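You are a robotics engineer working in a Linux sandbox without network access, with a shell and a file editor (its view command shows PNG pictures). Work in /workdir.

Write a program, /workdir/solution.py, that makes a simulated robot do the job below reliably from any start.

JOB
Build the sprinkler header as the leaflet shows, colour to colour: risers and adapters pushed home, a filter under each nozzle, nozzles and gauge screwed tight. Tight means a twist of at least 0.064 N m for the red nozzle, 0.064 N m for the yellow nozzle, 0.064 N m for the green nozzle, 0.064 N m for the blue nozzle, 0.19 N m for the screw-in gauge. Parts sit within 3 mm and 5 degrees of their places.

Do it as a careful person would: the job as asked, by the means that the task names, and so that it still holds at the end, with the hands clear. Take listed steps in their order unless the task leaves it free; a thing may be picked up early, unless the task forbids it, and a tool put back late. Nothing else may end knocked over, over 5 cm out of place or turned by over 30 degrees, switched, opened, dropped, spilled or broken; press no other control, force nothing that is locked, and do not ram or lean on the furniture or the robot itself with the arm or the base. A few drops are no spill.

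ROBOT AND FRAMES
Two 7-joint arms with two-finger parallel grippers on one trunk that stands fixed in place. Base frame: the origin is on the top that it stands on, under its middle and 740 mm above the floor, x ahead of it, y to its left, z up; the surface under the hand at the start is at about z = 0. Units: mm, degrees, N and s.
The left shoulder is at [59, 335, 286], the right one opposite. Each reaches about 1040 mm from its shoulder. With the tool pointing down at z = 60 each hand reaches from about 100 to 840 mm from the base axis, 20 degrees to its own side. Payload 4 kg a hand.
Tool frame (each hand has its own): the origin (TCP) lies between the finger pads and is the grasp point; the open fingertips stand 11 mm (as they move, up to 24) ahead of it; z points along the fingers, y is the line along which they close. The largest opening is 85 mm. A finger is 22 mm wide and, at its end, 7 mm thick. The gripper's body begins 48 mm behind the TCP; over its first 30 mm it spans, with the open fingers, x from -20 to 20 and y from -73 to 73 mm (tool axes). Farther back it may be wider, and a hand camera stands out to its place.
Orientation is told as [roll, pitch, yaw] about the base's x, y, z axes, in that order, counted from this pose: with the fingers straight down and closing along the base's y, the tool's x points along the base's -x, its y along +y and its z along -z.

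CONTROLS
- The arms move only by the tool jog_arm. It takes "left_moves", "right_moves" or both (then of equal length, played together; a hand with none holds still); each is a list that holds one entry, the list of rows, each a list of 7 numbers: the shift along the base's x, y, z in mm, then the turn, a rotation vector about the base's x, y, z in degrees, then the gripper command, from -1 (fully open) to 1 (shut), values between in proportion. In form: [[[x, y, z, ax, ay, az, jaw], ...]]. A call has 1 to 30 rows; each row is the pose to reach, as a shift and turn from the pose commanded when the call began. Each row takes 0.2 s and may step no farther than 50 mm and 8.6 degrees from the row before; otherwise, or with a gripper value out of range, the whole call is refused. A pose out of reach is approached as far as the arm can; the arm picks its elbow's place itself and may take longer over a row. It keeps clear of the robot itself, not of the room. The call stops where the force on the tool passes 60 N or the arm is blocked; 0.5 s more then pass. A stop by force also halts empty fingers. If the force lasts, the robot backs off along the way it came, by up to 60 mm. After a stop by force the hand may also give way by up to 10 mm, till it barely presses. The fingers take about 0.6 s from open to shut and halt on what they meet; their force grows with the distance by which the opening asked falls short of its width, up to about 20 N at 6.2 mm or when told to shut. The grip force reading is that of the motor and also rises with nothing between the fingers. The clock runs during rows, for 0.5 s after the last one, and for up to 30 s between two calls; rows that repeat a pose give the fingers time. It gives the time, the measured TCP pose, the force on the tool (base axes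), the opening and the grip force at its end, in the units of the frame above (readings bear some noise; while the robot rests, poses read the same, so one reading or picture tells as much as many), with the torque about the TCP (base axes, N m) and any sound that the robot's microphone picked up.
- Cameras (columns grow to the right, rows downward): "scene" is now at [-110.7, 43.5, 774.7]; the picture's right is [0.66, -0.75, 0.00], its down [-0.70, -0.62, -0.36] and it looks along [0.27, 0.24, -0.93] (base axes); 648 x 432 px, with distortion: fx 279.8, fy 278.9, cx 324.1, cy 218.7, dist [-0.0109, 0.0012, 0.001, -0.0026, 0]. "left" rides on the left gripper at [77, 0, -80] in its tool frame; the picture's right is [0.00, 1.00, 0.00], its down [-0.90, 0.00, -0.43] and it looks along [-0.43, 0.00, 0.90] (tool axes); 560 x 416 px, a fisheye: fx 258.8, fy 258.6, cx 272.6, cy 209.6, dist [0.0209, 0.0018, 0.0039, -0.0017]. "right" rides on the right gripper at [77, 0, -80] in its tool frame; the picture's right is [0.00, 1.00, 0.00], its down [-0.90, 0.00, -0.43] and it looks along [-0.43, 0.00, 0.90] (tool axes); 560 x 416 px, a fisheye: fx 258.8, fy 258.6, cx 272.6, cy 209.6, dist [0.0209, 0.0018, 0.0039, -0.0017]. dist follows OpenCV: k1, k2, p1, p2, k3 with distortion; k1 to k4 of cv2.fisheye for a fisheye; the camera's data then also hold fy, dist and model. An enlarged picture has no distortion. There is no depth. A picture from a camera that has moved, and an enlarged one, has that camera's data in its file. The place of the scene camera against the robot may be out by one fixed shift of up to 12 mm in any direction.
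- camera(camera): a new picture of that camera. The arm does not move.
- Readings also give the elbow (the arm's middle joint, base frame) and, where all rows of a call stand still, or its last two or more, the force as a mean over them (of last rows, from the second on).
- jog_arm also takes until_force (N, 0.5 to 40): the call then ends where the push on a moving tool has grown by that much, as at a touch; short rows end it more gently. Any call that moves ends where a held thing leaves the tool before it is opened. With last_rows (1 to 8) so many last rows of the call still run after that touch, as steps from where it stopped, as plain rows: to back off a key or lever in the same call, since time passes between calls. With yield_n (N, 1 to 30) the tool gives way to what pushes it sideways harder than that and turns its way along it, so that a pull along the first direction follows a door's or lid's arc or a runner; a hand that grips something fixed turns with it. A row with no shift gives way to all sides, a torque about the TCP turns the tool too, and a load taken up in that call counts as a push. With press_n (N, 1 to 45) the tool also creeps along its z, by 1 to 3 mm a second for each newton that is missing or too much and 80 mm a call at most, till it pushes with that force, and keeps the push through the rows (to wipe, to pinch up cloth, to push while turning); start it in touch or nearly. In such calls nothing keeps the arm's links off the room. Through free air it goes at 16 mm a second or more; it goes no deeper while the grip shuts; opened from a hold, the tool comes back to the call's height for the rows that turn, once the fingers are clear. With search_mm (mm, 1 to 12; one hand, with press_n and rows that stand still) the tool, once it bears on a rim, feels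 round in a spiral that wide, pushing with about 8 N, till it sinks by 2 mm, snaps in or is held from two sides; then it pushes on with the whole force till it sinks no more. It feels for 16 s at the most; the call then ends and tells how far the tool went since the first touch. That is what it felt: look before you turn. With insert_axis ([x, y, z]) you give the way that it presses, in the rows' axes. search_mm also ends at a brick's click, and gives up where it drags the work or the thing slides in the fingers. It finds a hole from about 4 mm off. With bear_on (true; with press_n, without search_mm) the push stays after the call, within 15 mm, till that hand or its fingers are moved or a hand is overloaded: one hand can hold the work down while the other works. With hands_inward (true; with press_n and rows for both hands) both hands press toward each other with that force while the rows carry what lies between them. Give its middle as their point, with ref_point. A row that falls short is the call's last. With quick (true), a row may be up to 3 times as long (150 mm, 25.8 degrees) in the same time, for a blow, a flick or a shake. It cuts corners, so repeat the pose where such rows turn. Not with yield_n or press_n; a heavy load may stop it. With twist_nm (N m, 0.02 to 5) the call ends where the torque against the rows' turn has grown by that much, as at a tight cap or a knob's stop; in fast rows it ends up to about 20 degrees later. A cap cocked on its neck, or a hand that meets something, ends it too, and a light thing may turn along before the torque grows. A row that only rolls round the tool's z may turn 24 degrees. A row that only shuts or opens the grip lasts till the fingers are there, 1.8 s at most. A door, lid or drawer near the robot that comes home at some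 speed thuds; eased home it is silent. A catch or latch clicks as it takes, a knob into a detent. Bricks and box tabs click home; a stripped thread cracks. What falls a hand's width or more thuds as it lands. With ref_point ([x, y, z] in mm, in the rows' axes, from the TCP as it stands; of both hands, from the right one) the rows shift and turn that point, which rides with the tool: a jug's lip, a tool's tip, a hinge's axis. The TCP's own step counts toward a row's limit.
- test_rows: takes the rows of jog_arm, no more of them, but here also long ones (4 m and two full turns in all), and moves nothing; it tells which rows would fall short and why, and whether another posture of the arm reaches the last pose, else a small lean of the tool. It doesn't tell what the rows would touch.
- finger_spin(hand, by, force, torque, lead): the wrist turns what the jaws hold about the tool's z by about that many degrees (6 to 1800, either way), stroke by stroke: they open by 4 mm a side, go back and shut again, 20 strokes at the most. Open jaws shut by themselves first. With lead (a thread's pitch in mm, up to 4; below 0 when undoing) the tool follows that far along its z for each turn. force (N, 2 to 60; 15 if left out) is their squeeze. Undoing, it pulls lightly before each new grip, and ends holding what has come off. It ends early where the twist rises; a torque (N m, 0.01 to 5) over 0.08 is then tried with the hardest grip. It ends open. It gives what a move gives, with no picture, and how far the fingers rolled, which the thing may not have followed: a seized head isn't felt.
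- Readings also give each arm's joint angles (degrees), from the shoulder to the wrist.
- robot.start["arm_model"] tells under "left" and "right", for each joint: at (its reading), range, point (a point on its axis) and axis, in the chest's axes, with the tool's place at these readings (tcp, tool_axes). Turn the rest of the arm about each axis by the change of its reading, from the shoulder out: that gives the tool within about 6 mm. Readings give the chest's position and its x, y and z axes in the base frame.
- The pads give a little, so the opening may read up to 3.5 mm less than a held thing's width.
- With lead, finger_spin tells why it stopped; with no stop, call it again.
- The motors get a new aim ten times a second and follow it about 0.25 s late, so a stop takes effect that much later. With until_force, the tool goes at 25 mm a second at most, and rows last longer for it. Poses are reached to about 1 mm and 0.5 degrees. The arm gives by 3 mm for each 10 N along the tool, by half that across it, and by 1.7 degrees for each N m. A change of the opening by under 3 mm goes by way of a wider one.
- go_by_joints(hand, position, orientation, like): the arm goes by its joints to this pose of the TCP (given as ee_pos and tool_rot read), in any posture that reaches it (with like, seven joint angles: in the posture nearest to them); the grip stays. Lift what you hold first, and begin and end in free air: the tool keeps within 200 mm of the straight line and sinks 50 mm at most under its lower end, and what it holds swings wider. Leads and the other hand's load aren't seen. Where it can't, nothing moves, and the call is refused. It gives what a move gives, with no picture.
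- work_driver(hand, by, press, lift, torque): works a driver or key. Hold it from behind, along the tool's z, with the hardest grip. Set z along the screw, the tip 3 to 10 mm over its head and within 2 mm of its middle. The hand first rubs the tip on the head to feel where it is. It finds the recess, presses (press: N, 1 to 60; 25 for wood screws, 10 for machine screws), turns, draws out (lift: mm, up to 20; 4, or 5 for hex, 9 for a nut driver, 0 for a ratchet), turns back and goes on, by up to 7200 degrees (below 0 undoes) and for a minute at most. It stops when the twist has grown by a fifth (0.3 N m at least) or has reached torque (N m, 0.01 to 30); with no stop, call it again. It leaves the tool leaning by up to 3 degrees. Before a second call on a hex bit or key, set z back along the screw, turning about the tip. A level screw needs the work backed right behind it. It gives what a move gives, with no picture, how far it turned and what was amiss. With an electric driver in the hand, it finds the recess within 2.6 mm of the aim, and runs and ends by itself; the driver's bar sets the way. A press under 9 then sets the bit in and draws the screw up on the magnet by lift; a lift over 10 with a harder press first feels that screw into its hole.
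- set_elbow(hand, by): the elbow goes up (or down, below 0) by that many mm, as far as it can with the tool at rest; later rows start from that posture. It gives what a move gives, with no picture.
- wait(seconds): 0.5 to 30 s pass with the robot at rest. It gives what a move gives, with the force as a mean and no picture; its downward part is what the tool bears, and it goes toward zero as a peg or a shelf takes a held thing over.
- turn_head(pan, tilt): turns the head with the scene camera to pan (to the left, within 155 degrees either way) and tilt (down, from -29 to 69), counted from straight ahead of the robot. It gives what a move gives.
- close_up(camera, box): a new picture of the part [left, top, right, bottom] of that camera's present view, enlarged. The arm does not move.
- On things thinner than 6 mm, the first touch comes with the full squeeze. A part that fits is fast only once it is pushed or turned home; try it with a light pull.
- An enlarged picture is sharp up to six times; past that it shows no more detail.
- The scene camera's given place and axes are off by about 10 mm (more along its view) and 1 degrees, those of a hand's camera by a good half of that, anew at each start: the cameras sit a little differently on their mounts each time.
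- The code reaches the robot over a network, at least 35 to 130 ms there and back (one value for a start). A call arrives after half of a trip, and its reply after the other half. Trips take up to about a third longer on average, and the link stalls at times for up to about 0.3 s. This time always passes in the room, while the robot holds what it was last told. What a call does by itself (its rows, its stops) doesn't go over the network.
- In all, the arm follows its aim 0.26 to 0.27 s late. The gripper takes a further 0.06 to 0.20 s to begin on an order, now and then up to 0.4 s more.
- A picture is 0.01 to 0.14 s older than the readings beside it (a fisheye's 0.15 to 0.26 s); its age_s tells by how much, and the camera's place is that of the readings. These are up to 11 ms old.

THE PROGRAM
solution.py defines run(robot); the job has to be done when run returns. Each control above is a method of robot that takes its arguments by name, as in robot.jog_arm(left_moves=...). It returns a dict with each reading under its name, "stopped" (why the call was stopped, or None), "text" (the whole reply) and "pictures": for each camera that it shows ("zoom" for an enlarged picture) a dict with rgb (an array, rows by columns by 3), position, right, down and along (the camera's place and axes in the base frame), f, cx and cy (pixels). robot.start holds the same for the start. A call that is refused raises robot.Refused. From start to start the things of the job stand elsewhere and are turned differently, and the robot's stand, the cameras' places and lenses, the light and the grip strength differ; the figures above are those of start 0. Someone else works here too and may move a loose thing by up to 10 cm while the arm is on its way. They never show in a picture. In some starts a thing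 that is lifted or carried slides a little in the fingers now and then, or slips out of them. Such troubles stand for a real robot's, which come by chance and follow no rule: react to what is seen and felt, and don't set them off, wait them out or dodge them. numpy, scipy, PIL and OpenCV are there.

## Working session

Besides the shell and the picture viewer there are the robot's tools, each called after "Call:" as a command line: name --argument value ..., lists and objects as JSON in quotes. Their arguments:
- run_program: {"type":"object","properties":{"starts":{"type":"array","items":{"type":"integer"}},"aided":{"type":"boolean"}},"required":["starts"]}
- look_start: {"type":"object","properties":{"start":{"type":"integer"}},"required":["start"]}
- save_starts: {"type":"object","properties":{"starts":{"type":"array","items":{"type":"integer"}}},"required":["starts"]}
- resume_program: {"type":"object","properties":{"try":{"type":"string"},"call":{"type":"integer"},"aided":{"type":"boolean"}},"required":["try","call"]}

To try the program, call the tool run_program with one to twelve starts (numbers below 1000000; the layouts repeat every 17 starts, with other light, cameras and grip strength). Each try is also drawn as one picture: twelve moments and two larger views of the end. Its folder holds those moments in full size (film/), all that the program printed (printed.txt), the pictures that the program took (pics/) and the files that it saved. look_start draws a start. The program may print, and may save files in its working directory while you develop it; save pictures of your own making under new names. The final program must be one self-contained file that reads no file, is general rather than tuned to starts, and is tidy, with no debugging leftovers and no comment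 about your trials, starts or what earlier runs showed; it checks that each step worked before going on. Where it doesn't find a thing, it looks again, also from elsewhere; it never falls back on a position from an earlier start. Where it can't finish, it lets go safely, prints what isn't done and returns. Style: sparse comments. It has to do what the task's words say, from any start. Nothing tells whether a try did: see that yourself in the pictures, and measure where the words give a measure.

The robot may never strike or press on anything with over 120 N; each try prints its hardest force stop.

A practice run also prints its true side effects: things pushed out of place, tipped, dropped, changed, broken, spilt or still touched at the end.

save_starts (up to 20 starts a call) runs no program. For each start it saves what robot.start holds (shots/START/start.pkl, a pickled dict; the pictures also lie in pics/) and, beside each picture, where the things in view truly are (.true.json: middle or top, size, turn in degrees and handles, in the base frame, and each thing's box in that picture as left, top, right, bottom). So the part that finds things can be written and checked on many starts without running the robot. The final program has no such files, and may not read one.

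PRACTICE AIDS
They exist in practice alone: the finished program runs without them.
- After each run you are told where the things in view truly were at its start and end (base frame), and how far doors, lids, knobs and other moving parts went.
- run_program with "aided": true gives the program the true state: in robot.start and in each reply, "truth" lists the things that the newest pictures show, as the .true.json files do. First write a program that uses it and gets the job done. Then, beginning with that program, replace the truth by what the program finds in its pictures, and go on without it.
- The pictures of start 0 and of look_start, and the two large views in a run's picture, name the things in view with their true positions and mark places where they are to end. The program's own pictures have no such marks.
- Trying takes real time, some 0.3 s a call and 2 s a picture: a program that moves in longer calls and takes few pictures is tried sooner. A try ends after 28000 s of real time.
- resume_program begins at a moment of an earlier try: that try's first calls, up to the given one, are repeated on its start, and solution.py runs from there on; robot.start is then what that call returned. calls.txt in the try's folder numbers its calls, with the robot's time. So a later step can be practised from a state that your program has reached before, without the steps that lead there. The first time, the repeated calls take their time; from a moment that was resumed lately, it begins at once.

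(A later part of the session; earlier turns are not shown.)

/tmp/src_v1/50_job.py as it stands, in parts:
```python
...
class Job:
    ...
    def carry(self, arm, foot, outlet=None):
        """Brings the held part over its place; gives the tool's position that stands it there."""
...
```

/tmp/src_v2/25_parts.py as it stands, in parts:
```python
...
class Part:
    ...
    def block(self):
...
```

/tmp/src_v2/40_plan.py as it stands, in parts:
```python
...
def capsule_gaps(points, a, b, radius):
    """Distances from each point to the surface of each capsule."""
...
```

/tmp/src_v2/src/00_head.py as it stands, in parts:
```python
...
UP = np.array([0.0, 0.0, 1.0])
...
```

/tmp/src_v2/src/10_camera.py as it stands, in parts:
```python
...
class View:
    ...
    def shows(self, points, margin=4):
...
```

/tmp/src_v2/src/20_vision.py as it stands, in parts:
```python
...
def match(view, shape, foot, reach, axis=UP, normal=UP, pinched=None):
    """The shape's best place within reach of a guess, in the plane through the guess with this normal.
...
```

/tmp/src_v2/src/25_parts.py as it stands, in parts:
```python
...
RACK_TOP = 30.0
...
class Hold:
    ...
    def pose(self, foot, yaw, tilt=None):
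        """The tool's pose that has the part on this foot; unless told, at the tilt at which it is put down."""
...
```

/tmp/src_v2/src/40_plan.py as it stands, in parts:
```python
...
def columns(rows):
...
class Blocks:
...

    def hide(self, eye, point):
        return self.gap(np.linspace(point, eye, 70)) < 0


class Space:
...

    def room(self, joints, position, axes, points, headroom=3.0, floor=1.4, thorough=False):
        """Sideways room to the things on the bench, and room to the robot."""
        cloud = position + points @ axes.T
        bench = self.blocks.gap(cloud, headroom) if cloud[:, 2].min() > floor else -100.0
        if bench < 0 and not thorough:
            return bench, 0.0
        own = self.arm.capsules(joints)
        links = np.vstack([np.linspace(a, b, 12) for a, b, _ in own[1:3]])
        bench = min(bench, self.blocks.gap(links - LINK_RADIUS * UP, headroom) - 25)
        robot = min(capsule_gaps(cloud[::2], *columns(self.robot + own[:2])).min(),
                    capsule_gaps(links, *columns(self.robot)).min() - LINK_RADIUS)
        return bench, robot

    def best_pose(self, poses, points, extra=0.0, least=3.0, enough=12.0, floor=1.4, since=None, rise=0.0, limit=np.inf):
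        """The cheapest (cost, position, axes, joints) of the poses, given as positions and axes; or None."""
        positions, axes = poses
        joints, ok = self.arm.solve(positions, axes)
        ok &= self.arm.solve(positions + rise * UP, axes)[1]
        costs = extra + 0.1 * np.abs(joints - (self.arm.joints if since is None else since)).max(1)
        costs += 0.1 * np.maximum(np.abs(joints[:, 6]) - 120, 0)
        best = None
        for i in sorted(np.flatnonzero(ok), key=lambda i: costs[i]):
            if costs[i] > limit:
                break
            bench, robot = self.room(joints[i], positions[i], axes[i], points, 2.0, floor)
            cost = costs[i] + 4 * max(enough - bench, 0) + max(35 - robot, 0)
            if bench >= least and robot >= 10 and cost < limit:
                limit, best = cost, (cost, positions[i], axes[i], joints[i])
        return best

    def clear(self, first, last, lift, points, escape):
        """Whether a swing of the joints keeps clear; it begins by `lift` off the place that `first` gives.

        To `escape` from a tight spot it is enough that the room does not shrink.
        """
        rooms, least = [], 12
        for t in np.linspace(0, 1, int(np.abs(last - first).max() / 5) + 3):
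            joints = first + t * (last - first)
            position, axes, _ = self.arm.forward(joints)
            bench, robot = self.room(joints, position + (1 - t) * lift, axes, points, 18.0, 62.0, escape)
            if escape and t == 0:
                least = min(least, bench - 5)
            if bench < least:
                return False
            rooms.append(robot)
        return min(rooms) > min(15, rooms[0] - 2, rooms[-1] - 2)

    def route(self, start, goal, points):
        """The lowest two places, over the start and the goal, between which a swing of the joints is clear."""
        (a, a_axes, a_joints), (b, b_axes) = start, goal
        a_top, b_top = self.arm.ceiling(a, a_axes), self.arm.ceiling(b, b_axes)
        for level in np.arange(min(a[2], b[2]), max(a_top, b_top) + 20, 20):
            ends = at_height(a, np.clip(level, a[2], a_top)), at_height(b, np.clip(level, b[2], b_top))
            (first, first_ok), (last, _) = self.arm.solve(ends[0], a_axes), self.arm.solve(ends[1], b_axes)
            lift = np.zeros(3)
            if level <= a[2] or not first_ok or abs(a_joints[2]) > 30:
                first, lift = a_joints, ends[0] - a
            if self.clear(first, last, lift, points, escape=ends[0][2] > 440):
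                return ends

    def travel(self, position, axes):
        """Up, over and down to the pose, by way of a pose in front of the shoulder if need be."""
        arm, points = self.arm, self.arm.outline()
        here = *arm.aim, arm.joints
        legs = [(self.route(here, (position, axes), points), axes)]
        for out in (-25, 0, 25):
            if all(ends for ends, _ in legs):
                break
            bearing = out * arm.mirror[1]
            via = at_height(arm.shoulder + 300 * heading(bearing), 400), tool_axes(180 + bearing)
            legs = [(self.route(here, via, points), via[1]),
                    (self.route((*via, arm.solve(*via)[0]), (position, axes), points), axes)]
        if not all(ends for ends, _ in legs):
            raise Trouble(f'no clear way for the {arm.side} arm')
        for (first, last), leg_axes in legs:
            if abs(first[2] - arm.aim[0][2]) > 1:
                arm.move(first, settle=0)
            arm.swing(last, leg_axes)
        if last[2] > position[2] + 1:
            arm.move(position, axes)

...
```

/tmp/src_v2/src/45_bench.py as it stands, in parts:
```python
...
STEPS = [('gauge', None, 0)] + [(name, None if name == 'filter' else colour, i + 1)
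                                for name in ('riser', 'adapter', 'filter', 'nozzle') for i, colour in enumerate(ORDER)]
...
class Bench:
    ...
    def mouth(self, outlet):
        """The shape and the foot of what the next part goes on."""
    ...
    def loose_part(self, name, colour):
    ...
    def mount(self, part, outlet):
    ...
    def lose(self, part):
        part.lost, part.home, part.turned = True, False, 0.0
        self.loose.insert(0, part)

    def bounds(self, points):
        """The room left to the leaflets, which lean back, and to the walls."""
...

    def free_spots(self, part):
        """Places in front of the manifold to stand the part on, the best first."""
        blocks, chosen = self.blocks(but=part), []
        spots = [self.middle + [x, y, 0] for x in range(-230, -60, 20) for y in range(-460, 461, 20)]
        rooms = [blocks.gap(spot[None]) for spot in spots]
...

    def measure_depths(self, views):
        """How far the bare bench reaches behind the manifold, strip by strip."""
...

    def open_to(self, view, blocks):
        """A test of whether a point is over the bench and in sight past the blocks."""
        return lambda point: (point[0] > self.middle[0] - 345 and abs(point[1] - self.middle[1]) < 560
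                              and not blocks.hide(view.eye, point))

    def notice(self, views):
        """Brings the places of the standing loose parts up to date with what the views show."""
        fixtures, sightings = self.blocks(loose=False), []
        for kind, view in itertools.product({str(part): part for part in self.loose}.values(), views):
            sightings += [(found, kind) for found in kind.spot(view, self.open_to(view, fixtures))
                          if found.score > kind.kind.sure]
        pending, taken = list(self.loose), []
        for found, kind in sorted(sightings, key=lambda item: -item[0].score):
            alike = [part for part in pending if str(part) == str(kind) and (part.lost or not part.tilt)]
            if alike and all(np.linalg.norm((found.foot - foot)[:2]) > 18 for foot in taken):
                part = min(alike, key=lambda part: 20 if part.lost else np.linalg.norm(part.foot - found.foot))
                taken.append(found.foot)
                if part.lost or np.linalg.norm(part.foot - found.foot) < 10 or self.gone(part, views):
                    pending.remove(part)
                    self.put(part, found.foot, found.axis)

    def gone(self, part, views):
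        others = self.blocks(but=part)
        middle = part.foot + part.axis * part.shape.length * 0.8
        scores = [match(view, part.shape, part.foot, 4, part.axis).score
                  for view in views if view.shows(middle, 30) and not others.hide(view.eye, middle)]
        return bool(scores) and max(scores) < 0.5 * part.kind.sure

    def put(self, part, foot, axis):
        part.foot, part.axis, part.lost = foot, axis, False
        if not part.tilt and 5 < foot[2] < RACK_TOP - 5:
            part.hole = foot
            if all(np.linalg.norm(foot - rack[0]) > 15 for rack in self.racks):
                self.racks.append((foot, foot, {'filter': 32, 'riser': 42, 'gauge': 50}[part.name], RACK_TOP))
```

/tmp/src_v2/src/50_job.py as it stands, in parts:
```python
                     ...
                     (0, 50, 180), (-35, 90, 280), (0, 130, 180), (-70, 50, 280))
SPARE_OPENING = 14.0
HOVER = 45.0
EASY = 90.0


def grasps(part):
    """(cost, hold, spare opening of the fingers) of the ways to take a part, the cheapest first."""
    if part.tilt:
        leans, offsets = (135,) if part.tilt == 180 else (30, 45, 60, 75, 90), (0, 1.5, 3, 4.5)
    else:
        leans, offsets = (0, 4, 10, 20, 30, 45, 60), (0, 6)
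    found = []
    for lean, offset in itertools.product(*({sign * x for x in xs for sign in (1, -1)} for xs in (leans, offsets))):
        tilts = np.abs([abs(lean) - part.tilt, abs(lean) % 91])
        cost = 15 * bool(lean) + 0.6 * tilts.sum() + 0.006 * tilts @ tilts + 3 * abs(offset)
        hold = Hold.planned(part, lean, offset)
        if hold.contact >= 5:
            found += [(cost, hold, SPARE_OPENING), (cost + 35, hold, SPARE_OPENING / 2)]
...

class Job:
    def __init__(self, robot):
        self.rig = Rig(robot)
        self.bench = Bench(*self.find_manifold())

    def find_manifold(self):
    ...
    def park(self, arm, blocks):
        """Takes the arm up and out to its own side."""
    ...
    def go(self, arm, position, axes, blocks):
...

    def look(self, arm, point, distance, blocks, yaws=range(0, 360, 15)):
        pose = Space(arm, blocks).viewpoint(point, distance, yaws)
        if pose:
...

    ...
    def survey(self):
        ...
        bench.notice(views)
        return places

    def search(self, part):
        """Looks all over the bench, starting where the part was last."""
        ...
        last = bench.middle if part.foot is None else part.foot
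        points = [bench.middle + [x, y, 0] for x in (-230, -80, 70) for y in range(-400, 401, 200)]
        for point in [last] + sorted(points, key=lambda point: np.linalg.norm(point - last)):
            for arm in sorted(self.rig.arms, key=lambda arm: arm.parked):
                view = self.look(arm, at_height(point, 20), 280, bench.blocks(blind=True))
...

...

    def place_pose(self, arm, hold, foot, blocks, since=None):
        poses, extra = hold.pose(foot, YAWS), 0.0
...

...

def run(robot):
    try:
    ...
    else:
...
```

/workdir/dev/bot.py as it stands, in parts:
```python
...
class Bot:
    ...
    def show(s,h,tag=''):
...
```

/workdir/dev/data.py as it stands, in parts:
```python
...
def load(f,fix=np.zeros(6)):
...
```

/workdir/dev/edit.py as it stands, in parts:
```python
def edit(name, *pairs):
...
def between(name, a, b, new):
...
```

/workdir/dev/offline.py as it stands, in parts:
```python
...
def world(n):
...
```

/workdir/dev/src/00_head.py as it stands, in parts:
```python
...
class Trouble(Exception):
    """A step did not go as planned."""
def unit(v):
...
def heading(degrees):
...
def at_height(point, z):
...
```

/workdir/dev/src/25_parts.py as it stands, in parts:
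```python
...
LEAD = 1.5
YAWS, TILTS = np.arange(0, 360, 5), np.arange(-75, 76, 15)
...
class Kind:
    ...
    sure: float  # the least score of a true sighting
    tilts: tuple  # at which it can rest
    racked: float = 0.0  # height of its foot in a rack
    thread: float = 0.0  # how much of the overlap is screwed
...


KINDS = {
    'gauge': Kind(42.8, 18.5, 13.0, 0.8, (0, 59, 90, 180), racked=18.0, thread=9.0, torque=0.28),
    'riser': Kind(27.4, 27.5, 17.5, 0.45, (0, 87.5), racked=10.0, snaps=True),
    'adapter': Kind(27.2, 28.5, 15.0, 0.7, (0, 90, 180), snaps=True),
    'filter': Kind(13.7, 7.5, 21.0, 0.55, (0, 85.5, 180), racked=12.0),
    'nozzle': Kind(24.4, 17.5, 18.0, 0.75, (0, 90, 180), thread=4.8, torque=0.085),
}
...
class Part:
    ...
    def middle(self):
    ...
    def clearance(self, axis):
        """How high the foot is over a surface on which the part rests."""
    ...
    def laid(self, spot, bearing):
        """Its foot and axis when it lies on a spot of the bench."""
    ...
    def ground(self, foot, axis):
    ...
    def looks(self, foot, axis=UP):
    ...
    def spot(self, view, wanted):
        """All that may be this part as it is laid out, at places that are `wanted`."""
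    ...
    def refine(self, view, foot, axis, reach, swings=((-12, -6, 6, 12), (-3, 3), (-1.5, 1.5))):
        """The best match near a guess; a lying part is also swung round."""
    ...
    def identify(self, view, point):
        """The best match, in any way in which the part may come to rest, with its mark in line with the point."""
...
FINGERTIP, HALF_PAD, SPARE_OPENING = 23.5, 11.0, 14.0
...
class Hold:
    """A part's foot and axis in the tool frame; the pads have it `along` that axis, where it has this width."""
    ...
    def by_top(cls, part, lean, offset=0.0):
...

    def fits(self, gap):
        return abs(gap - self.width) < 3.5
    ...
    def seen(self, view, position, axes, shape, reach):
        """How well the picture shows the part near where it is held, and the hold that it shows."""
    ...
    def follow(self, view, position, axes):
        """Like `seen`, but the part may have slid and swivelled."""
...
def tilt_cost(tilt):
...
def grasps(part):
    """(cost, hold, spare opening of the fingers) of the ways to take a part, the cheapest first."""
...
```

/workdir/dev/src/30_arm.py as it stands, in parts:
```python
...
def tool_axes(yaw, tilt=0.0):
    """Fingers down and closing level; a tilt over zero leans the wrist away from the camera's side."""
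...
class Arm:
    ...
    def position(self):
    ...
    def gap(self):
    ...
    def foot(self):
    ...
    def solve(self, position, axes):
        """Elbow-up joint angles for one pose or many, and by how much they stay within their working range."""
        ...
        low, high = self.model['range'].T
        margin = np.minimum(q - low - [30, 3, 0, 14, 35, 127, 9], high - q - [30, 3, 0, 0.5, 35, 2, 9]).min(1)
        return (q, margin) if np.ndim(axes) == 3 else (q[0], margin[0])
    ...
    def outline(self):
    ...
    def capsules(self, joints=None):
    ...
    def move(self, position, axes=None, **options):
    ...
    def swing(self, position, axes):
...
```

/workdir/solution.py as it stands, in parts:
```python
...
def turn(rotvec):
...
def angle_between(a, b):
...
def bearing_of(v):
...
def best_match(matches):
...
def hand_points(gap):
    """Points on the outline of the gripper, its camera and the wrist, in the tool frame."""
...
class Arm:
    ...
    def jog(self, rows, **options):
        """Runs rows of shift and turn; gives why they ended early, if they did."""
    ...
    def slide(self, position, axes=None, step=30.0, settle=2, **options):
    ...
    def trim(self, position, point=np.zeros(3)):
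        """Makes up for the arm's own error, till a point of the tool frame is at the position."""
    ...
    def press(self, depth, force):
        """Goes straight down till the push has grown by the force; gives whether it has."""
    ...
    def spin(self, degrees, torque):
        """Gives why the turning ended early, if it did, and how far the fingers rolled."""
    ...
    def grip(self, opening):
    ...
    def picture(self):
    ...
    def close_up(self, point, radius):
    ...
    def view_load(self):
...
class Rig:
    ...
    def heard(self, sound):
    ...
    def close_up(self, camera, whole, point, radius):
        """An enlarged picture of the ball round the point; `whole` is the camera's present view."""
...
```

```bash
cd /workdir; python - <<'E'
exec(open('dev/edit.py').read())
edit('30_arm.py', ("high - q - [30, 3, 0, 0.5, 35, 2, 9]", "high - q - [30, 3, 0, 0, 35, 2, 9]"))
between('40_plan.py', "    def hide(self, eye, point):", "    def room(self", '''    def hide(self, eye, point, margin=0.0):
        line = np.linspace(point, eye, 70)
        return (capsule_gaps(line[:, :2], *self.outlines)[line[:, 2:] < self.tops + margin] < margin).any()


class Space:
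    """What one arm must keep clear of: the blocks and the robot, whose other arm is at rest.

    Plans keep a `reserve`, so that they still hold when things turn out a little differently.
    """

    def __init__(self, arm, blocks, reserve=2.0):
        other = arm.rig.other(arm)
        self.arm, self.blocks, self.reserve = arm, blocks, reserve
        self.robot = arm.rig.mast + other.capsules(other.rest) + [(other.shoulder - 60 * UP, other.shoulder, 75.0)]

''')
between('40_plan.py', "    def best_pose(self", "    def clear(self", '''    def strain(self, joints, since):
        """A cost for long ways, for awkward postures and for those that have led to trouble."""
        over = np.maximum(np.abs(joints[:, 3:] - [90, 0, 65, 0]) - [45, 70, 40, 120], 0)
        cost = 0.1 * np.abs(joints - since).max(1) + over @ [0.6, 0.3, 0.5, 0.1]
        return cost + sum(40 * (np.abs(joints - shunned).max(1) < 25) for shunned in self.arm.shunned)

    def best_pose(self, poses, points, extra=0.0, least=0.5, enough=12.0, floor=1.0, since=None, rise=0.0, limit=np.inf):
        """The cheapest (cost, position, axes, joints) of the poses, given as positions and axes; or None."""
        positions, axes = poses
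        joints, margin = self.arm.solve(positions, axes)
        raised, raised_margin = self.arm.solve(positions + rise * UP, axes)
        costs = extra + self.strain(joints, self.arm.joints if since is None else since)
        best = None
        for i in sorted(np.flatnonzero(np.minimum(margin, raised_margin) > self.reserve), key=lambda i: costs[i]):
            if costs[i] > limit:
                break
            bench, robot = self.room(joints[i], positions[i], axes[i], points, 2.0, floor + self.reserve / 2)
            if bench < least + self.reserve:
                continue
            if rise:
                robot = min(robot, self.room(raised[i], positions[i] + rise * UP, axes[i], points)[1])
            cost = costs[i] + 4 * max(enough - bench, 0) + max(35 - robot, 0)
            if robot > 6 + 2 * self.reserve and cost < limit:
                limit, best = cost, (cost, positions[i], axes[i], joints[i])
        return best

''')
edit('40_plan.py', ("(first, first_ok), (last, _) =", "(first, margin), (last, _) ="), ("if level <= a[2] or not first_ok or", "if level <= a[2] or margin < 0 or"))
between('40_plan.py', "    def travel(self", None, '''    def ways(self, position, axes):
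        """Routes to the pose, as lists of (ends, axes): straight on, or by way of a pose in front of the shoulder."""
        arm, points = self.arm, self.arm.outline()
        here, vias = (*arm.aim, arm.joints), []
        yield [(self.route(here, (position, axes), points), axes)]
        for bearing, out, roll in itertools.product(range(-50, 51, 25), (300, 430), range(-120, 121, 60)):
            via = at_height(arm.shoulder + out * heading(bearing), 400), tool_axes(180 + bearing + roll)
            vias.append((*via, arm.solve(*via)[0]))
        vias.sort(key=lambda via: np.linalg.norm(via[2] - here[2]) + np.linalg.norm(via[2] - arm.goal))
        for via in vias[::2]:
            first = self.route(here, via[:2], points)
            yield [(first, via[1]), (first and self.route(via, (position, axes), points), axes)]

    def travel(self, position, axes):
        """Up, over and down to the pose."""
        arm = self.arm
        arm.goal = arm.solve(position, axes)[0]
        legs = next((legs for legs in self.ways(position, axes) if all(ends for ends, _ in legs)), None)
        if not legs:
            raise Trouble(f'no clear way for the {arm.side} arm')
        for (first, last), leg_axes in legs:
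            if abs(first[2] - arm.aim[0][2]) > 1:
                arm.move(first, settle=0)
            arm.swing(last, leg_axes)
        if last[2] > position[2] + 1:
            arm.move(position, axes)

    def viewpoint(self, point, distance, yaws, screen=None):
        """A pose from which the hand's camera looks steeply down on the point, past the blocks of the screen; or None."""
        arm, poses = self.arm, []
        sight = arm.camera_axes @ unit(np.array([0, -0.1, 1]))
        for yaw, tilt, farther in itertools.product(yaws, (-20, -10, 0, 15, 30, 45, 60), (0, 40, 80)):
            axes = tool_axes(yaw, tilt)
            eye = point - (distance + farther) * axes @ sight
            hidden = sum(screen.hide(eye, point, margin) for margin in (0, 6, 12)) if screen else 0
            poses.append((0.4 * abs(tilt - 5) + 0.2 * farther + 40 * hidden, eye - axes @ arm.camera_at, axes))
        extra, *poses = columns(poses)
        return self.best_pose(poses, arm.outline(), extra, least=18, enough=20)
''')
# ---- bench
edit('45_bench.py',
("part.lost, part.home, part.turned = True, False, 0.0", "part.lost, part.home, part.tight, part.turned = True, False, False, 0.0"),
)
between('45_bench.py', "    def free_spots(self", "    def measure_depths", '''    def free_spots(self, part, room):
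        """Places in front of the manifold to put the part on: first those near it that have this much room."""
        blocks, chosen = self.blocks(but=part), []
        spots = [self.middle + [x, y, 0] for x in range(-230, -60, 20) for y in range(-460, 461, 20)]
        rooms = [blocks.gap(spot[None]) for spot in spots]
        costs = [np.linalg.norm(spot - part.foot) + 8 * max(room - each, 0) for spot, each in zip(spots, rooms)]
        for i in np.argsort(costs):
            if rooms[i] > 0.6 * room and all(np.linalg.norm(spots[i] - other) > 50 for other in chosen):
                chosen.append(spots[i])
        return chosen

    def stands_for(self, part):
        return [(spot, UP) for spot in self.free_spots(part, 70)]

    def beds_for(self, part):
        spots = self.free_spots(part, max(100, part.shape.length))[:12]
        return [part.laid(spot, bearing) for spot in spots for bearing in range(0, 360, 45)]

''')
between('45_bench.py', "    def notice(self", None, '''    def notice(self, views):
        """Brings the places of the standing loose parts up to date with what the views show."""
        fixtures, sightings = self.blocks(loose=False), []
        for kind, view in itertools.product({str(part): part for part in self.loose}.values(), views):
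            sightings += [(found, str(kind), np.linalg.norm(view.eye - found.foot))
                          for found in kind.spot(view, self.open_to(view, fixtures)) if found.score > kind.kind.sure]
        pending, taken = [part for part in self.loose if part.lost or not part.tilt], []
        for found, kind, distance in sorted(sightings, key=lambda item: item[2] / 500 - item[0].score):
            def apart(point):
                return np.linalg.norm((found.foot - point)[:2])

            alike = [part for part in pending if str(part) == kind]
            if not alike or any(apart(foot) < 18 for foot in taken):
                continue
            part = min(alike, key=lambda part: 20 if part.lost else apart(part.foot))
            if part.lost or apart(part.foot) > 10:
                known = [other for other in self.loose if not other.lost and (other is part or apart(other.middle) < 18)]
                if not all(self.gone(other, views) for other in known):
                    continue
                part.seen_from = np.inf
            if distance < part.seen_from:
                self.put(part, found.foot, found.axis, distance)
            taken.append(found.foot)
            pending.remove(part)

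    def gone(self, part, views):
        others = self.blocks(but=part)
        scores = [match(view, part.shape, part.foot, 4, part.axis).score
                  for view in views if view.shows(part.middle, 30) and not others.hide(view.eye, part.middle)]
        return bool(scores) and max(scores) < 0.5 * part.kind.sure

    def put(self, part, foot, axis, seen_from=200.0):
        part.foot, part.axis, part.seen_from, part.lost = foot, axis, seen_from, False
        if not part.tilt and 5 < foot[2] < RACK_TOP - 5 and all(np.linalg.norm(foot - rack[0]) > 15 for rack in self.racks):
            self.racks.append((foot, foot, {'filter': 32, 'riser': 42, 'gauge': 50}[part.name], RACK_TOP))
''')
E
```

```text
(no output)
```

```bash
cd /workdir; python - <<'E'
exec(open('dev/edit.py').read())
edit('45_bench.py', ("""        return lambda point: (point[0] > self.middle[0] - 345 and abs(point[1] - self.middle[1]) < 560
                              and not blocks.hide(view.eye, point))""",
"""        return lambda point: (point[0] > self.middle[0] - 345 and abs(point[1] - self.middle[1]) < 620
                              and self.bounds(point[None]) > -25 and not blocks.hide(view.eye, point))"""))
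between('50_job.py', "SPARE_OPENING = 14.0", "class Job:", '''HOVER = 45.0
EASY = 90.0


@dataclass
class Plan:
    cost: float
    arm: Arm
    hold: Hold
    spare: float
    position: np.ndarray
    axes: np.ndarray
    target: tuple


''')
edit('50_job.py',
("""    def look(self, arm, point, distance, blocks, yaws=range(0, 360, 15)):
        pose = Space(arm, blocks).viewpoint(point, distance, yaws)""",
"""    def look(self, arm, point, distance, blocks, yaws=YAWS[::3], screen=None):
        pose = Space(arm, blocks).viewpoint(point, distance, yaws, screen)"""),
("        self.rig = Rig(robot)\n", "        self.rig = Rig(robot)\n        self.dice = np.random.default_rng(0)\n"),
("""        points = [bench.middle + [x, y, 0] for x in (-230, -80, 70) for y in range(-400, 401, 200)]
        for point in [last] + sorted(points, key=lambda point: np.linalg.norm(point - last)):
""", """        points = [bench.middle + [x, y, 0] + self.dice.uniform(-30, 30, 3)
                  for x in (-230, -80, 70) for y in range(-450, 451, 150)]
        for point in [last] + sorted(points, key=lambda point: np.linalg.norm(point - last)):
"""),
("        return places\n", ""),
)
between('50_job.py', "    def place_pose(self", "def run(robot):", '''    def place_pose(self, arm, hold, target, blocks, since=None, reserve=0.0, limit=np.inf, screwing=False, extra=0.0):
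        poses = hold.poses(*target)
        extra = extra + tilt_cost(np.degrees(np.arccos(np.clip(-poses[1][:, 2, 2], -1, 1))))
        if screwing:
            joints = arm.solve(*poses)[0]
            extra += 0.3 * np.maximum(np.abs(joints[:, 6] + 60 * arm.mirror[1]) - 70, 0)
            extra += 0.5 * np.maximum(np.abs(joints[:, 3] - 88) - 28, 0)
        return Space(arm, blocks, reserve).best_pose(poses, hand_points(hold.width + SPARE_OPENING), extra,
                                                     since=since, rise=HOVER + 20, limit=limit)

    def plan(self, part, targets, outlet=None, finished=False, limit=np.inf):
        """The cheapest way to take the part and give it one of the targets' feet and axes; or None."""
        round_part, round_foot = self.bench.blocks(part, finished), self.bench.blocks(part if outlet is None else outlet)
        best, floor = None, part.ground(part.foot, part.axis) + 1.1
        threaded = bool(part.kind.thread and outlet is not None)
        for (cost, hold, spare), arm in itertools.product(grasps(part), self.rig.arms):
            cost += 15 * arm.parked + 20 * (threaded and not hold.centred)
            served = [target for target in targets if hold.serves(target[1])]
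            if cost + 10 > limit or not served:
                continue
            pick = Space(arm, round_part).best_pose(hold.poses(part.foot, part.axis), hand_points(hold.width + spare),
                                                    least=-0.5, floor=floor, rise=70, limit=limit - cost)
            for target in served if pick else ():
                place = self.place_pose(arm, hold, target, round_foot, pick[3], 2.0, limit - cost - pick[0], threaded)
                if place:
                    limit = cost + pick[0] + place[0]
                    best = Plan(limit, arm, hold, spare, *pick[1:3], target)
        return best

    def detour(self, part, targets, onward):
        """A plan for putting the part on one of the targets from which there is a way `onward`; or None."""
        before, good = (part.foot, part.axis), []
        for target in targets:
            part.foot, part.axis = target
            if len(good) < 6 and onward():
                good.append(target)
        part.foot, part.axis = before
        return self.plan(part, good)

    def prepare(self, part, outlet, finished=False, limit=np.inf):
        """Stands the part up, or aside, till there is a plan for fitting it; gives that plan or None."""
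        bench = self.bench

        def fitting(limit):
            return self.plan(part, [(bench.seat(part.name, outlet), UP)], outlet, finished, limit)

        def raising():
            return self.plan(part, [(at_height(part.middle, 0), UP)], limit=EASY + 50)

        for _ in range(5):
            if part.lost:
                self.search(part)
            plan = not part.tilt and fitting(limit)
            if plan:
                return plan
            plan = self.detour(part, bench.stands_for(part), lambda: fitting(EASY - 15))
            if part.tilt and (not plan or plan.cost > 2 * EASY):
                plans = filter(None, [plan, self.detour(part, bench.beds_for(part), raising)])
                plan = min(plans, key=lambda plan: plan.cost + 60 * (plan.target[1] is not UP), default=None)
            if not plan:
                return None
            self.pick(plan)
            self.set_down(plan.arm, plan.target)

    def locate(self, arm, part):
        """Measures the part's place from where the hand is."""
        foot = part.foot
        self.bench.notice([arm.picture()])
        if np.linalg.norm(part.foot - foot) > 15:
            raise Trouble(f'the {part} has been moved')
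        view = arm.close_up(part.middle if part.tilt else part.top - 12 * UP, 45 + 0.2 * part.tilt)
        found = part.refine(view, part.foot, part.axis, 10)
        if not part.tilt and part.kind.sure / 2 < found.score < 1.2 * part.kind.sure:
            found = best_match([found, part.identify(view, found.foot + part.mark * UP)])
        if found.score < 0.7 * part.kind.sure or angle_between(found.axis, part.axis) > 30:
            part.lost = True
            raise Trouble(f'the {part} is not as it was')
        self.bench.put(part, found.foot, found.axis, 120)

    def pick(self, plan):
        bench, arm, hold, part = self.bench, plan.arm, plan.hold, plan.hold.part
        bearing, others = bearing_of(part.axis), bench.blocks(part)
        lowest = (plan.position + hand_points(40) @ plan.axes.T)[:, 2].min()
        rise = (max(66, *(block[3] + 20 for block in part.blocks())) - lowest) * UP
        eye = plan.position + rise + plan.axes @ arm.camera_at
        band = at_height(part.middle, max(part.middle[2], RACK_TOP + 8 * bool(part.ground(part.foot, part.axis)) - 22))
        arm.grip(hold.width + plan.spare)
        aside = others.hide(eye, band, 6) and self.look(arm, band, 170, bench.blocks(), screen=others)
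        if aside:
            self.locate(arm, part)
        self.go(arm, plan.position + rise, plan.axes, bench.blocks())
        if not aside:
            self.locate(arm, part)
        axes = turn((bearing_of(part.axis) - bearing) * (0 < part.tilt < 180) * UP) @ plan.axes
        position = part.foot + hold.along * part.axis - axes @ hold.pinch
        if bench.blocks(part).gap(position + arm.outline() @ axes.T, 1) < -0.5:
            raise Trouble(f'something is in the way beside the {part}')
        arm.move(position + rise, axes, settle=1)
        arm.trim(position + rise)
        if not arm.slide(arm.aim[0] - rise + 3 * UP, step=5, until_force=8):
            arm.trim(position)
            arm.grip(0)
        if arm.opening or not hold.fits(arm.gap):
            part.lost = True
            raise Trouble(f'the fingers missed the {part}')
        bench.loose.remove(part)
        arm.load = hold
        if not hold.endwise:
            hold = arm.load = replace(hold, foot=(part.foot - arm.position) @ arm.axes * [1, 0, 1],
                                      axis=unit(part.axis @ arm.axes * [1, 0, 1]))
            found, hold = hold.seen(arm.view_load(), arm.position, arm.axes, part.looks(part.foot, part.axis), 4)
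            if found.edge > 0.3:
                arm.load = hold
        arm.move(arm.aim[0] + 25 * UP, step=8, settle=0)

    def check_hold(self, arm):
        """Measures how the part sits in the fingers; gives whether that is still much as it was."""
        before = arm.load
        if not arm.holding:
            raise Trouble(f'the {before.part} has slipped out')
        if not before.endwise:
            found, hold = before.follow(arm.view_load(), arm.position, arm.axes)
            if found.edge > 0.3:
                arm.load = hold
        return np.linalg.norm(arm.load.foot - before.foot) < 5 and abs(arm.load.lean - before.lean) < 5

    def hover(self, arm, target, entry=0.0, outlet=None):
        """Brings the held part over the target; gives the tool's position and axes that put it there."""
        part = arm.load.part
        for _ in range(3):
            pose = self.place_pose(arm, arm.load, target, self.bench.blocks(outlet),
                                   screwing=part.kind.thread and outlet is not None)
            if not pose:
                raise Trouble(f'no room to put the {part} down')
            self.go(arm, pose[1] + max(entry + HOVER, 66 - target[0][2]) * UP, pose[2], self.bench.blocks())
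            if self.check_hold(arm):
                return min(zip(*arm.load.poses(*target)), key=lambda each: np.abs(each[1] - pose[2]).sum())
        raise Trouble(f'the {part} keeps sliding in the fingers')

    def lower(self, arm, position, axes, entry=0.0, short=2.5):
        """Lowers the held part through an opening, which it meets `entry` over the position, till at most `short` of it."""
        foot = position + axes @ arm.load.foot
        arm.move(position + (entry + 5) * UP, axes, step=10)
        arm.trim(foot + (entry + 5) * UP, arm.load.foot)
        arm.press(entry + 11, 4)
        if entry and arm.holding and arm.foot[2] > foot[2] + short:
            arm.jog(np.zeros((2, 6)), press_n=10, search_mm=4, insert_axis=[0, 0, -1])
            if arm.foot[2] > foot[2] + short:
                raise Trouble(f'the {arm.load.part} is caught on the rim')
        if not arm.holding:
            raise Trouble(f'the {arm.load.part} has slipped out')

    def let_go(self, arm, width):
        arm.load = None
        arm.grip(width + SPARE_OPENING)
        arm.move(arm.aim[0] + 45 * UP, step=15)

    def set_down(self, arm, target):
        self.lower(arm, *self.hover(arm, target))
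        part = arm.load.part
        self.bench.loose.insert(0, part)
        self.bench.put(part, *target)
        part.lost = bool(part.tilt)
        self.let_go(arm, arm.load.width)

    def fit(self, arm, outlet):
        bench, part, kind = self.bench, arm.load.part, arm.load.part.kind
        seat, entry = bench.seat(part.name, outlet), kind.overlap - kind.thread
        position, axes = self.hover(arm, (seat + kind.thread * UP, UP), entry, outlet)
        shape, below = bench.mouth(outlet)
        found = match(arm.close_up(below + shape.length * UP, 35), shape, below, 8)
        offset = found.foot - below if max(found.edge, found.ring) > 0.35 else 0
        self.lower(arm, position + offset, axes, entry, entry - 2.5 if kind.snaps else 2.5)
        if bench.stacks[outlet]:
            arm.trim(at_height(seat, arm.foot[2]), arm.load.foot)
        hold, arm.load = arm.load, None
        bench.mount(part, outlet)
        if kind.snaps:
            arm.press((arm.position + arm.axes @ hold.foot - seat)[2] + 9, 22)
            part.home = self.rig.heard('snap')
            arm.move(arm.position)
        elif not kind.thread:
            part.home = (arm.position + arm.axes @ hold.foot - seat)[2] < 2
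        elif hold.centred:
            self.screw(arm, part, outlet, 720)
        self.let_go(arm, kind.width)

    def reach_over(self, part, outlet, opening, leans, screwing=False, extra=0.0):
        """Brings a hand over a part that stands on an outlet; gives the arm and the position that grips it."""
        options = []
        for arm, lean in itertools.product(self.rig.arms, leans):
            pose = self.place_pose(arm, Hold.by_top(part, lean), (part.foot, UP), self.bench.blocks(outlet),
                                   screwing=screwing, extra=extra)
            if pose:
                options.append((pose[0] + 20 * arm.parked + 10 * abs(lean), arm, *pose[1:3]))
        if not options:
            raise Trouble(f'the {part} cannot be reached')
        _, arm, position, axes = min(options, key=lambda option: option[0])
        arm.grip(opening)
        self.go(arm, position + 45 * UP, axes, self.bench.blocks())
        return arm, position

    def grip_top(self, part, outlet, **preference):
        arm, position = self.reach_over(part, outlet, part.kind.width + SPARE_OPENING, (0, 2, -2, 4, -4), **preference)
        arm.move(position, step=5, until_force=8)
        arm.trim(position)
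        arm.grip(0)
        return arm

    def screw(self, arm, part, outlet, degrees):
        stop, rolled = arm.spin(degrees, part.kind.torque * (1 if degrees > 0 else 3))
        part.turned = max(part.turned + np.sign(degrees) * rolled, 0)
        part.tight = degrees > 0 and 'torque asked' in (stop or '')
        part.foot = self.bench.seat(part.name, outlet) + max(part.kind.thread - LEAD * part.turned / 360, 0) * UP

    def tighten(self, part, outlet):
        """Screws the part on in spells; a push before each keeps the column under it home."""
        for _ in range(5):
            if not part.tight:
                arm = self.grip_top(part, outlet, screwing=True)
                arm.press(9, 18)
                arm.move(arm.position)
                self.screw(arm, part, outlet, 720)
                self.let_go(arm, part.kind.width)
        part.foot = self.bench.seat(part.name, outlet)
        part.home = self.tamp(part, outlet) and part.tight
        if part.tight and not part.home:
            arm = self.grip_top(part, outlet, screwing=True)
            self.screw(arm, part, outlet, -min(part.turned + 60, 720))
            self.let_go(arm, part.kind.width)

    def tamp(self, part, outlet):
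        """Pushes on the part's top with the shut fingertips; gives whether it is down."""
        arm, _ = self.reach_over(part, outlet, 0, (0, 10, -10, 20, -20, 30))
        tip = np.array([HALF_PAD * np.sign(-arm.axes[2, 0]) * (abs(arm.axes[2, 0]) > 0.1), 0, FINGERTIP])
        arm.move(part.top + 18 * UP - arm.aim[1] @ tip)
        arm.trim(part.top + 18 * UP, tip)
        arm.press(32, part.kind.push)
        miss = (arm.position + arm.axes @ tip - part.top)[2]
        arm.move(arm.aim[0] + 30 * UP)
        return abs(miss) < 2.5

    def straighten(self, part, outlet):
        """Takes up the play of a column by shutting the fingers on its top, along the way that it leans."""
        for _ in range(4):
            off = self.sight(part, outlet).foot - part.foot
            if np.linalg.norm(off) < 1.1:
                return
            across = np.abs(np.cos(np.radians(YAWS - bearing_of(off))))
            self.let_go(self.grip_top(part, outlet, extra=50 * across), part.kind.width)
        if np.linalg.norm(off) > 2.5:
            raise Trouble(f'the column under the {part} leans')

    def seen_on(self, part, outlet):
        """The part's match on its outlet, as seen by the hand at work or else from several sides; or None."""
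        foot = self.bench.seat(part.name, outlet) if part.lost else part.foot
        top = foot + part.shape.length * UP
        arm = min(self.rig.arms, key=lambda arm: arm.parked)
        for yaw in (None, 0, 120, 240):
            if yaw is None or self.look(arm, top, 170, self.bench.blocks(), range(yaw, yaw + 120, 15)):
                found = match(arm.close_up(top, 40), part.crown, foot, 8)
                if found.score > 0.6:
                    return found

    def sight(self, part, outlet):
        found = self.seen_on(part, outlet)
        if not found:
            self.bench.lose(self.bench.stacks[outlet].pop())
            raise Trouble(f'the {part} did not stay on')
        return found

    def fell_in(self, part, outlet):
        """Whether a part that was lost over its outlet stands there."""
        if not part.lost or part.foot is None:
            return False
        return np.hypot(*(part.foot - self.bench.seat(part.name, outlet))[:2]) < 20 and self.seen_on(part, outlet)

    def clear_way(self, name, colour, outlet):
        """A part that would be hard to take from between the finished columns is stood aside first."""
        self.empty_hands()
        self.prepare(self.bench.loose_part(name, colour), outlet, finished=True, limit=EASY + 20)

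    def step(self, name, colour, outlet):
        self.empty_hands()
        bench, stack = self.bench, self.bench.stacks[outlet]
        if not stack or stack[-1].name != name:
            part = bench.loose_part(name, colour)
            if self.fell_in(part, outlet):
                bench.loose.remove(part)
                bench.mount(part, outlet)
            else:
                plan = self.prepare(part, outlet)
                if not plan:
                    part.lost = True
                    raise Trouble(f'the {part} cannot be reached')
                self.pick(plan)
                self.fit(plan.arm, outlet)
        part = stack[-1]
        self.sight(part, outlet)
        if not part.home:
            if part.kind.thread:
                self.tighten(part, outlet)
            else:
                part.home = self.tamp(part, outlet)
            self.sight(part, outlet)
            if not part.home:
                raise Trouble(f'the {part} is not home')
        if name == 'nozzle':
            self.straighten(part, outlet)

    def recover(self):
        """Takes note of what has left the fingers, and frees them of anything that they do not carry."""
        for arm in self.rig.arms:
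            if arm.load and not arm.holding:
                arm.load.part.foot = at_height(arm.foot, 0)
                self.bench.lose(arm.load.part)
                arm.load = None
            elif not arm.parked and arm.goal is not None:
                arm.shunned.append(arm.goal)
            if not arm.load and not arm.parked and not arm.opening:
                arm.grip(arm.gap + SPARE_OPENING)

    def empty_hands(self):
        bench = self.bench
        for arm in self.rig.arms:
            if arm.load:
                targets = bench.stands_for(arm.load.part)[:15] + bench.beds_for(arm.load.part)
                poses = [arm.load.serves(target[1]) and self.place_pose(arm, arm.load, target, bench.blocks())
                         for target in targets]
                costs = [pose[0] + i if pose else np.inf for i, pose in enumerate(poses)]
                self.set_down(arm, targets[np.argmin(costs)])

    def abandon(self):
        """Lowers whatever is still held till it touches, and lets it go."""
        for arm in self.rig.arms:
            if arm.load:
                arm.slide(at_height(arm.aim[0], 0), step=5, until_force=4)
                self.let_go(arm, arm.load.width)

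    def withdraw(self):
        for arm in self.rig.arms:
            if not arm.parked:
                self.park(arm, self.bench.blocks())

    def persist(self, action, *arguments, tries=3):
        """Repeats an action till it goes through; gives whether it did."""
        for arm in self.rig.arms:
            arm.shunned = []
        for _ in range(tries):
            try:
                action(*arguments)
                return True
            except Trouble as trouble:
                print(f'Setback: {trouble}.')
                self.recover()
        return False

    def build(self):
        """Gives the steps that are left undone."""
        steps = list(STEPS)
        if self.persist(self.survey):
            for step in STEPS:
                if not KINDS[step[0]].racked:
                    self.persist(self.clear_way, *step, tries=4)
            while steps and self.persist(self.step, *steps[0], tries=10):
                steps.pop(0)
        if not self.persist(self.empty_hands):
            self.persist(self.abandon)
        self.persist(self.withdraw)
        return steps


''')
edit('25_parts.py',
("    def fits(self, gap):", '''    def serves(self, axis):
        """Whether the part can be given this axis with the fingers pointing no higher than level."""
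        return axis[2] < 0.99 or not self.endwise and abs(self.lean) < 92

    def fits(self, gap):'''),
("    tilts: tuple  # at which it can rest\n", "    push: float  # with which it is pressed home\n    tilts: tuple  # at which it can rest\n"),
("0.8, (0, 59", "0.8, 5, (0, 59"), ("0.45, (0,", "0.45, 28, (0,"), ("0.7, (0,", "0.7, 28, (0,"), ("0.55, (0,", "0.55, 5, (0,"), ("0.75, (0,", "0.75, 22, (0,"),
)
E
dev/build.sh; python -m pyflakes solution.py 2>&1 | head
```

```text
python3.13: No module named pyflakes
```

```bash
cd /workdir; python - <<'E'
exec(open('dev/edit.py').read())
edit('50_job.py',
("        band = at_height(part.middle, max(part.middle[2], RACK_TOP + 8 * bool(part.ground(part.foot, part.axis)) - 22))\n", "        mark = part.foot + part.mark * part.axis\n"),
("aside = others.hide(eye, band, 6) and self.look(arm, band, 170,", "aside = others.hide(eye, mark, 3) and self.look(arm, mark, 170,"),
("                arm.press(9, 18)\n", "                arm.press(9, min(part.kind.push, 18))\n"),
("""                poses = [arm.load.serves(target[1]) and self.place_pose(arm, arm.load, target, bench.blocks())
                         for target in targets]
                costs = [pose[0] + i if pose else np.inf for i, pose in enumerate(poses)]
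                self.set_down(arm, targets[np.argmin(costs)])
""", """                poses = [arm.load.serves(target[1]) and self.place_pose(arm, arm.load, target, bench.blocks())
                         for target in targets]
                if not any(poses):
                    raise Trouble(f'no place for the {arm.load.part}')
                self.set_down(arm, targets[np.argmin([pose[0] + i if pose else np.inf for i, pose in enumerate(poses)])])
"""))
edit('40_plan.py', ("for margin in (0, 6, 12))", "for margin in (0, 4, 10))"))
E
cat >> dev/offline.py <<'E'
def desc(pl):
    h=pl.hold; t=angle_between(pl.axes[:,2],-UP)
    return f'{pl.arm.side[0]}'+('E' if h.endwise else f'{h.lean:+.0f}' if abs(h.lean)>1 else '')+('t' if pl.spare<10 else '')+(f'({pl.cost:.0f})' if pl.cost>70 else '')
def fake(j,out):
    """moves happen by magic, but the route is checked"""
    def pick(pl): out.append(desc(pl)); j._p=pl
    def set_down(arm,t):
        pl=j._p; p=pl.hold.part; p.foot,p.axis=t; out[-1]+='>'+('L' if p.tilt else 'S')+str((p.middle-j.bench.middle)[:2].round().astype(int))
    j.pick,j.set_down=pick,set_down
E
cat > dev/plantest.py <<'E'
exec(open('/workdir/dev/offline.py').read())
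for n in (map(int,sys.argv[1:]) if sys.argv[1:] else range(17)):
    j=world(n); b=j.bench; out=[]; t=time.time(); b.depths[:]=np.where(abs(b.strips)<260,130,200); fake(j,out)
    for p,(name,_,o) in zip(list(b.loose),STEPS):
        if not p.kind.racked:
            k=len(out); r=j.prepare(p,o,True,EASY+20)
            if len(out)>k or not r: out.insert(k,'['+p.colour[0]+name[0]); out.append(']' if r else 'NONE]')
    for name,col,o in STEPS:
        p=b.loose_part(name,col); pl=j.prepare(p,o); tag=(col or ' ')[0].strip()+name[0]
        out.append(f'{tag}:NONE{(p.foot-b.middle)[:2].round()}' if not pl else f'{tag}:{desc(pl)}')
        b.loose.remove(p); b.mount(p,o); p.foot=b.seat(name,o)
    print(n,' '.join(out),round(time.time()-t),flush=True)
E
cat > dev/lytest.py <<'E'
exec(open('/workdir/dev/offline.py').read())
rng=np.random.default_rng(int(sys.argv[1])); res={}
for it in range(int(sys.argv[2])):
    n=int(rng.integers(17)); n=2 if n==12 else n; j=world(n); b=j.bench; b.depths[:]=np.where(abs(b.strips)<260,130,200); k=int(rng.integers(17)); t=time.time()
    for name,col,o in STEPS[:k]:
        p=b.loose_part(name,col); b.loose.remove(p); b.mount(p,o)
    name,col,o=STEPS[k]; p=b.loose_part(name,col); src=p.foot; seat=b.seat(name,o)
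    tilt=rng.choice([x for x in p.kind.tilts if 0<x<180]) if rng.random()<.9 or name=='riser' else 180
    while 1:
        c=at_height(src+rng.random()*(seat-src),0)+[*rng.normal(0,50,2),0]; ax=turn([0,0,rng.uniform(0,360)])@turn([0,tilt,0])@UP
        p.axis=ax; p.foot=at_height(c-ax*p.shape.length/2,p.clearance(ax))
        pts=np.linspace(p.foot,p.top,8)*[1,1,0]
        if b.blocks(p).gap(pts)>p.shape.radius and min(np.hypot(*(pts-a.shoulder)[:,:2].T).min() for a in j.rig.arms)>46+p.shape.radius and np.hypot(*pts[:,:2].T).min()>48+p.shape.radius: break
    if len(sys.argv)>3 and it!=int(sys.argv[3]): continue
    head=f'{it} L{n} {p} {tilt} {(c-b.middle)[:2].round()} abs{c[:2].round()} b{round(bearing_of(ax))} room {b.blocks(p).gap(pts)-p.shape.radius:.0f}'
    out=[]; fake(j,out); pl=j.prepare(p,o)
    print(head,' '.join(out),desc(pl) if pl else 'NONE','%.0fs'%(time.time()-t),flush=True)
    if len(sys.argv)>3: break
E
export OMP_NUM_THREADS=1; (timeout 550 python dev/plantest.py > /tmp/pt.txt 2>&1 &) ; timeout 550 python dev/lytest.py 1 40; cat /tmp/pt.txt
```

```text
0 L8 blue adapter 180 [-93. 140.] abs[157. 220.] b152 room 58  NONE 183s
1 L4 yellow nozzle 90 [-47.  -8.] abs[253. 322.] b-166 room 6  NONE 54s
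2 L13 red adapter 90 [-42.  78.] abs[208. 208.] b101 room 7 rE(127)>L[-130 -280] l+60(129)>S[-190 -300] l-10 169s
0 [ga l-10(92)>S[-190  460] ] [yn r>S[-130  -60] ] [gn r>S[ -90 -180] ] g:l rr:l-10 yr:l gr:l br:l ra:r ya:r ga:l ba:r-10(72) f:l f:l f:l f:l rn:r(81) yn:r gn:r bn:r 104
1 [ya r>S[-90 -20] ] [bn r-20(93)>S[ -70 -100] ] g:r rr:r yr:l gr:l br:l ra:r-10 ya:r ga:r ba:r f:l f:l f:l f:l rn:l yn:r-10(93) gn:l bn:r 210
2 [yn r>S[-70 100] ] g:r rr:r yr:l-4 gr:l-20(73) br:l ra:r-20(75) ya:r ga:r ba:r-20(77) f:l f:l f:l f:l rn:l(76) yn:r gn:l bn:r 126
```

```bash
cd /workdir; export OMP_NUM_THREADS=1; pkill -f plantest; timeout 500 python -m cProfile -s tottime dev/plantest.py 2 | head -30 | cut -c1-150; python - <<'E'
exec(open('/workdir/dev/data.py').read())
print(len(hand_points(40)))
E
```

```text
2 [yn r>S[-70 100] ] g:r rr:r yr:l-4 gr:l-20(73) br:l ra:r-20(75) ya:r ga:r ba:r-20(77) f:l f:l f:l f:l rn:l(76) yn:r gn:l bn:r 143
         8416029 function calls (8399804 primitive calls) in 143.773 seconds

   Ordered by: internal time

   ncalls  tottime  percall  cumtime  percall filename:lineno(function)
   133339   69.131    0.001   86.622    0.001 <string>:45(capsule_gaps)
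    72371   14.744    0.000   99.816    0.001 <string>:926(gap)
   139304    9.809    0.000    9.809    0.000 _methods.py:98(_clip)
  1001105    7.933    0.000    7.933    0.000 {method 'reduce' of 'numpy.ufunc' objects}
    72371    6.146    0.000   10.009    0.000 <string>:1108(bounds)
    31622    5.960    0.000    9.582    0.000 <string>:790(forward)
    41464    3.962    0.000  137.502    0.003 <string>:948(room)
    61208    2.979    0.000    5.671    0.000 function_base.py:26(linspace)
    31624    2.626    0.000    2.626    0.000 <string>:33(turn)
   271585    1.641    0.000    1.641    0.000 {built-in method numpy.array}
   139304    1.218    0.000   11.903    0.000 fromnumeric.py:2241(clip)
    72395    1.197    0.000    1.197    0.000 {built-in method numpy._core._multiarray_umath.interp}
     2305    0.987    0.000    1.703    0.001 <string>:766(solve)
   535776    0.883    0.000    5.668    0.000 {method 'sum' of 'numpy.ndarray' objects}
     1138    0.827    0.001  140.265    0.123 <string>:967(best_pose)
    72395    0.798    0.000    2.486    0.000 _function_base_impl.py:1527(interp)
    31622    0.786    0.000   10.753    0.000 <string>:803(capsules)
   251521    0.662    0.000    3.179    0.000 {method 'min' of 'numpy.ndarray' objects}
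    31624    0.615    0.000    0.865    0.000 _twodim_base_impl.py:176(eye)
    61089    0.610    0.000    1.932    0.000 <string>:915(columns)
    30500    0.549    0.000    0.879    0.000 shape_base.py:220(vstack)
     3480    0.431    0.000    0.713    0.000 <string>:688(tool_axes)
   535776    0.420    0.000    4.784    0.000 _methods.py:49(_sum)
   140445    0.390    0.000   10.695    0.000 fromnumeric.py:51(_wrapfunc)
691
```

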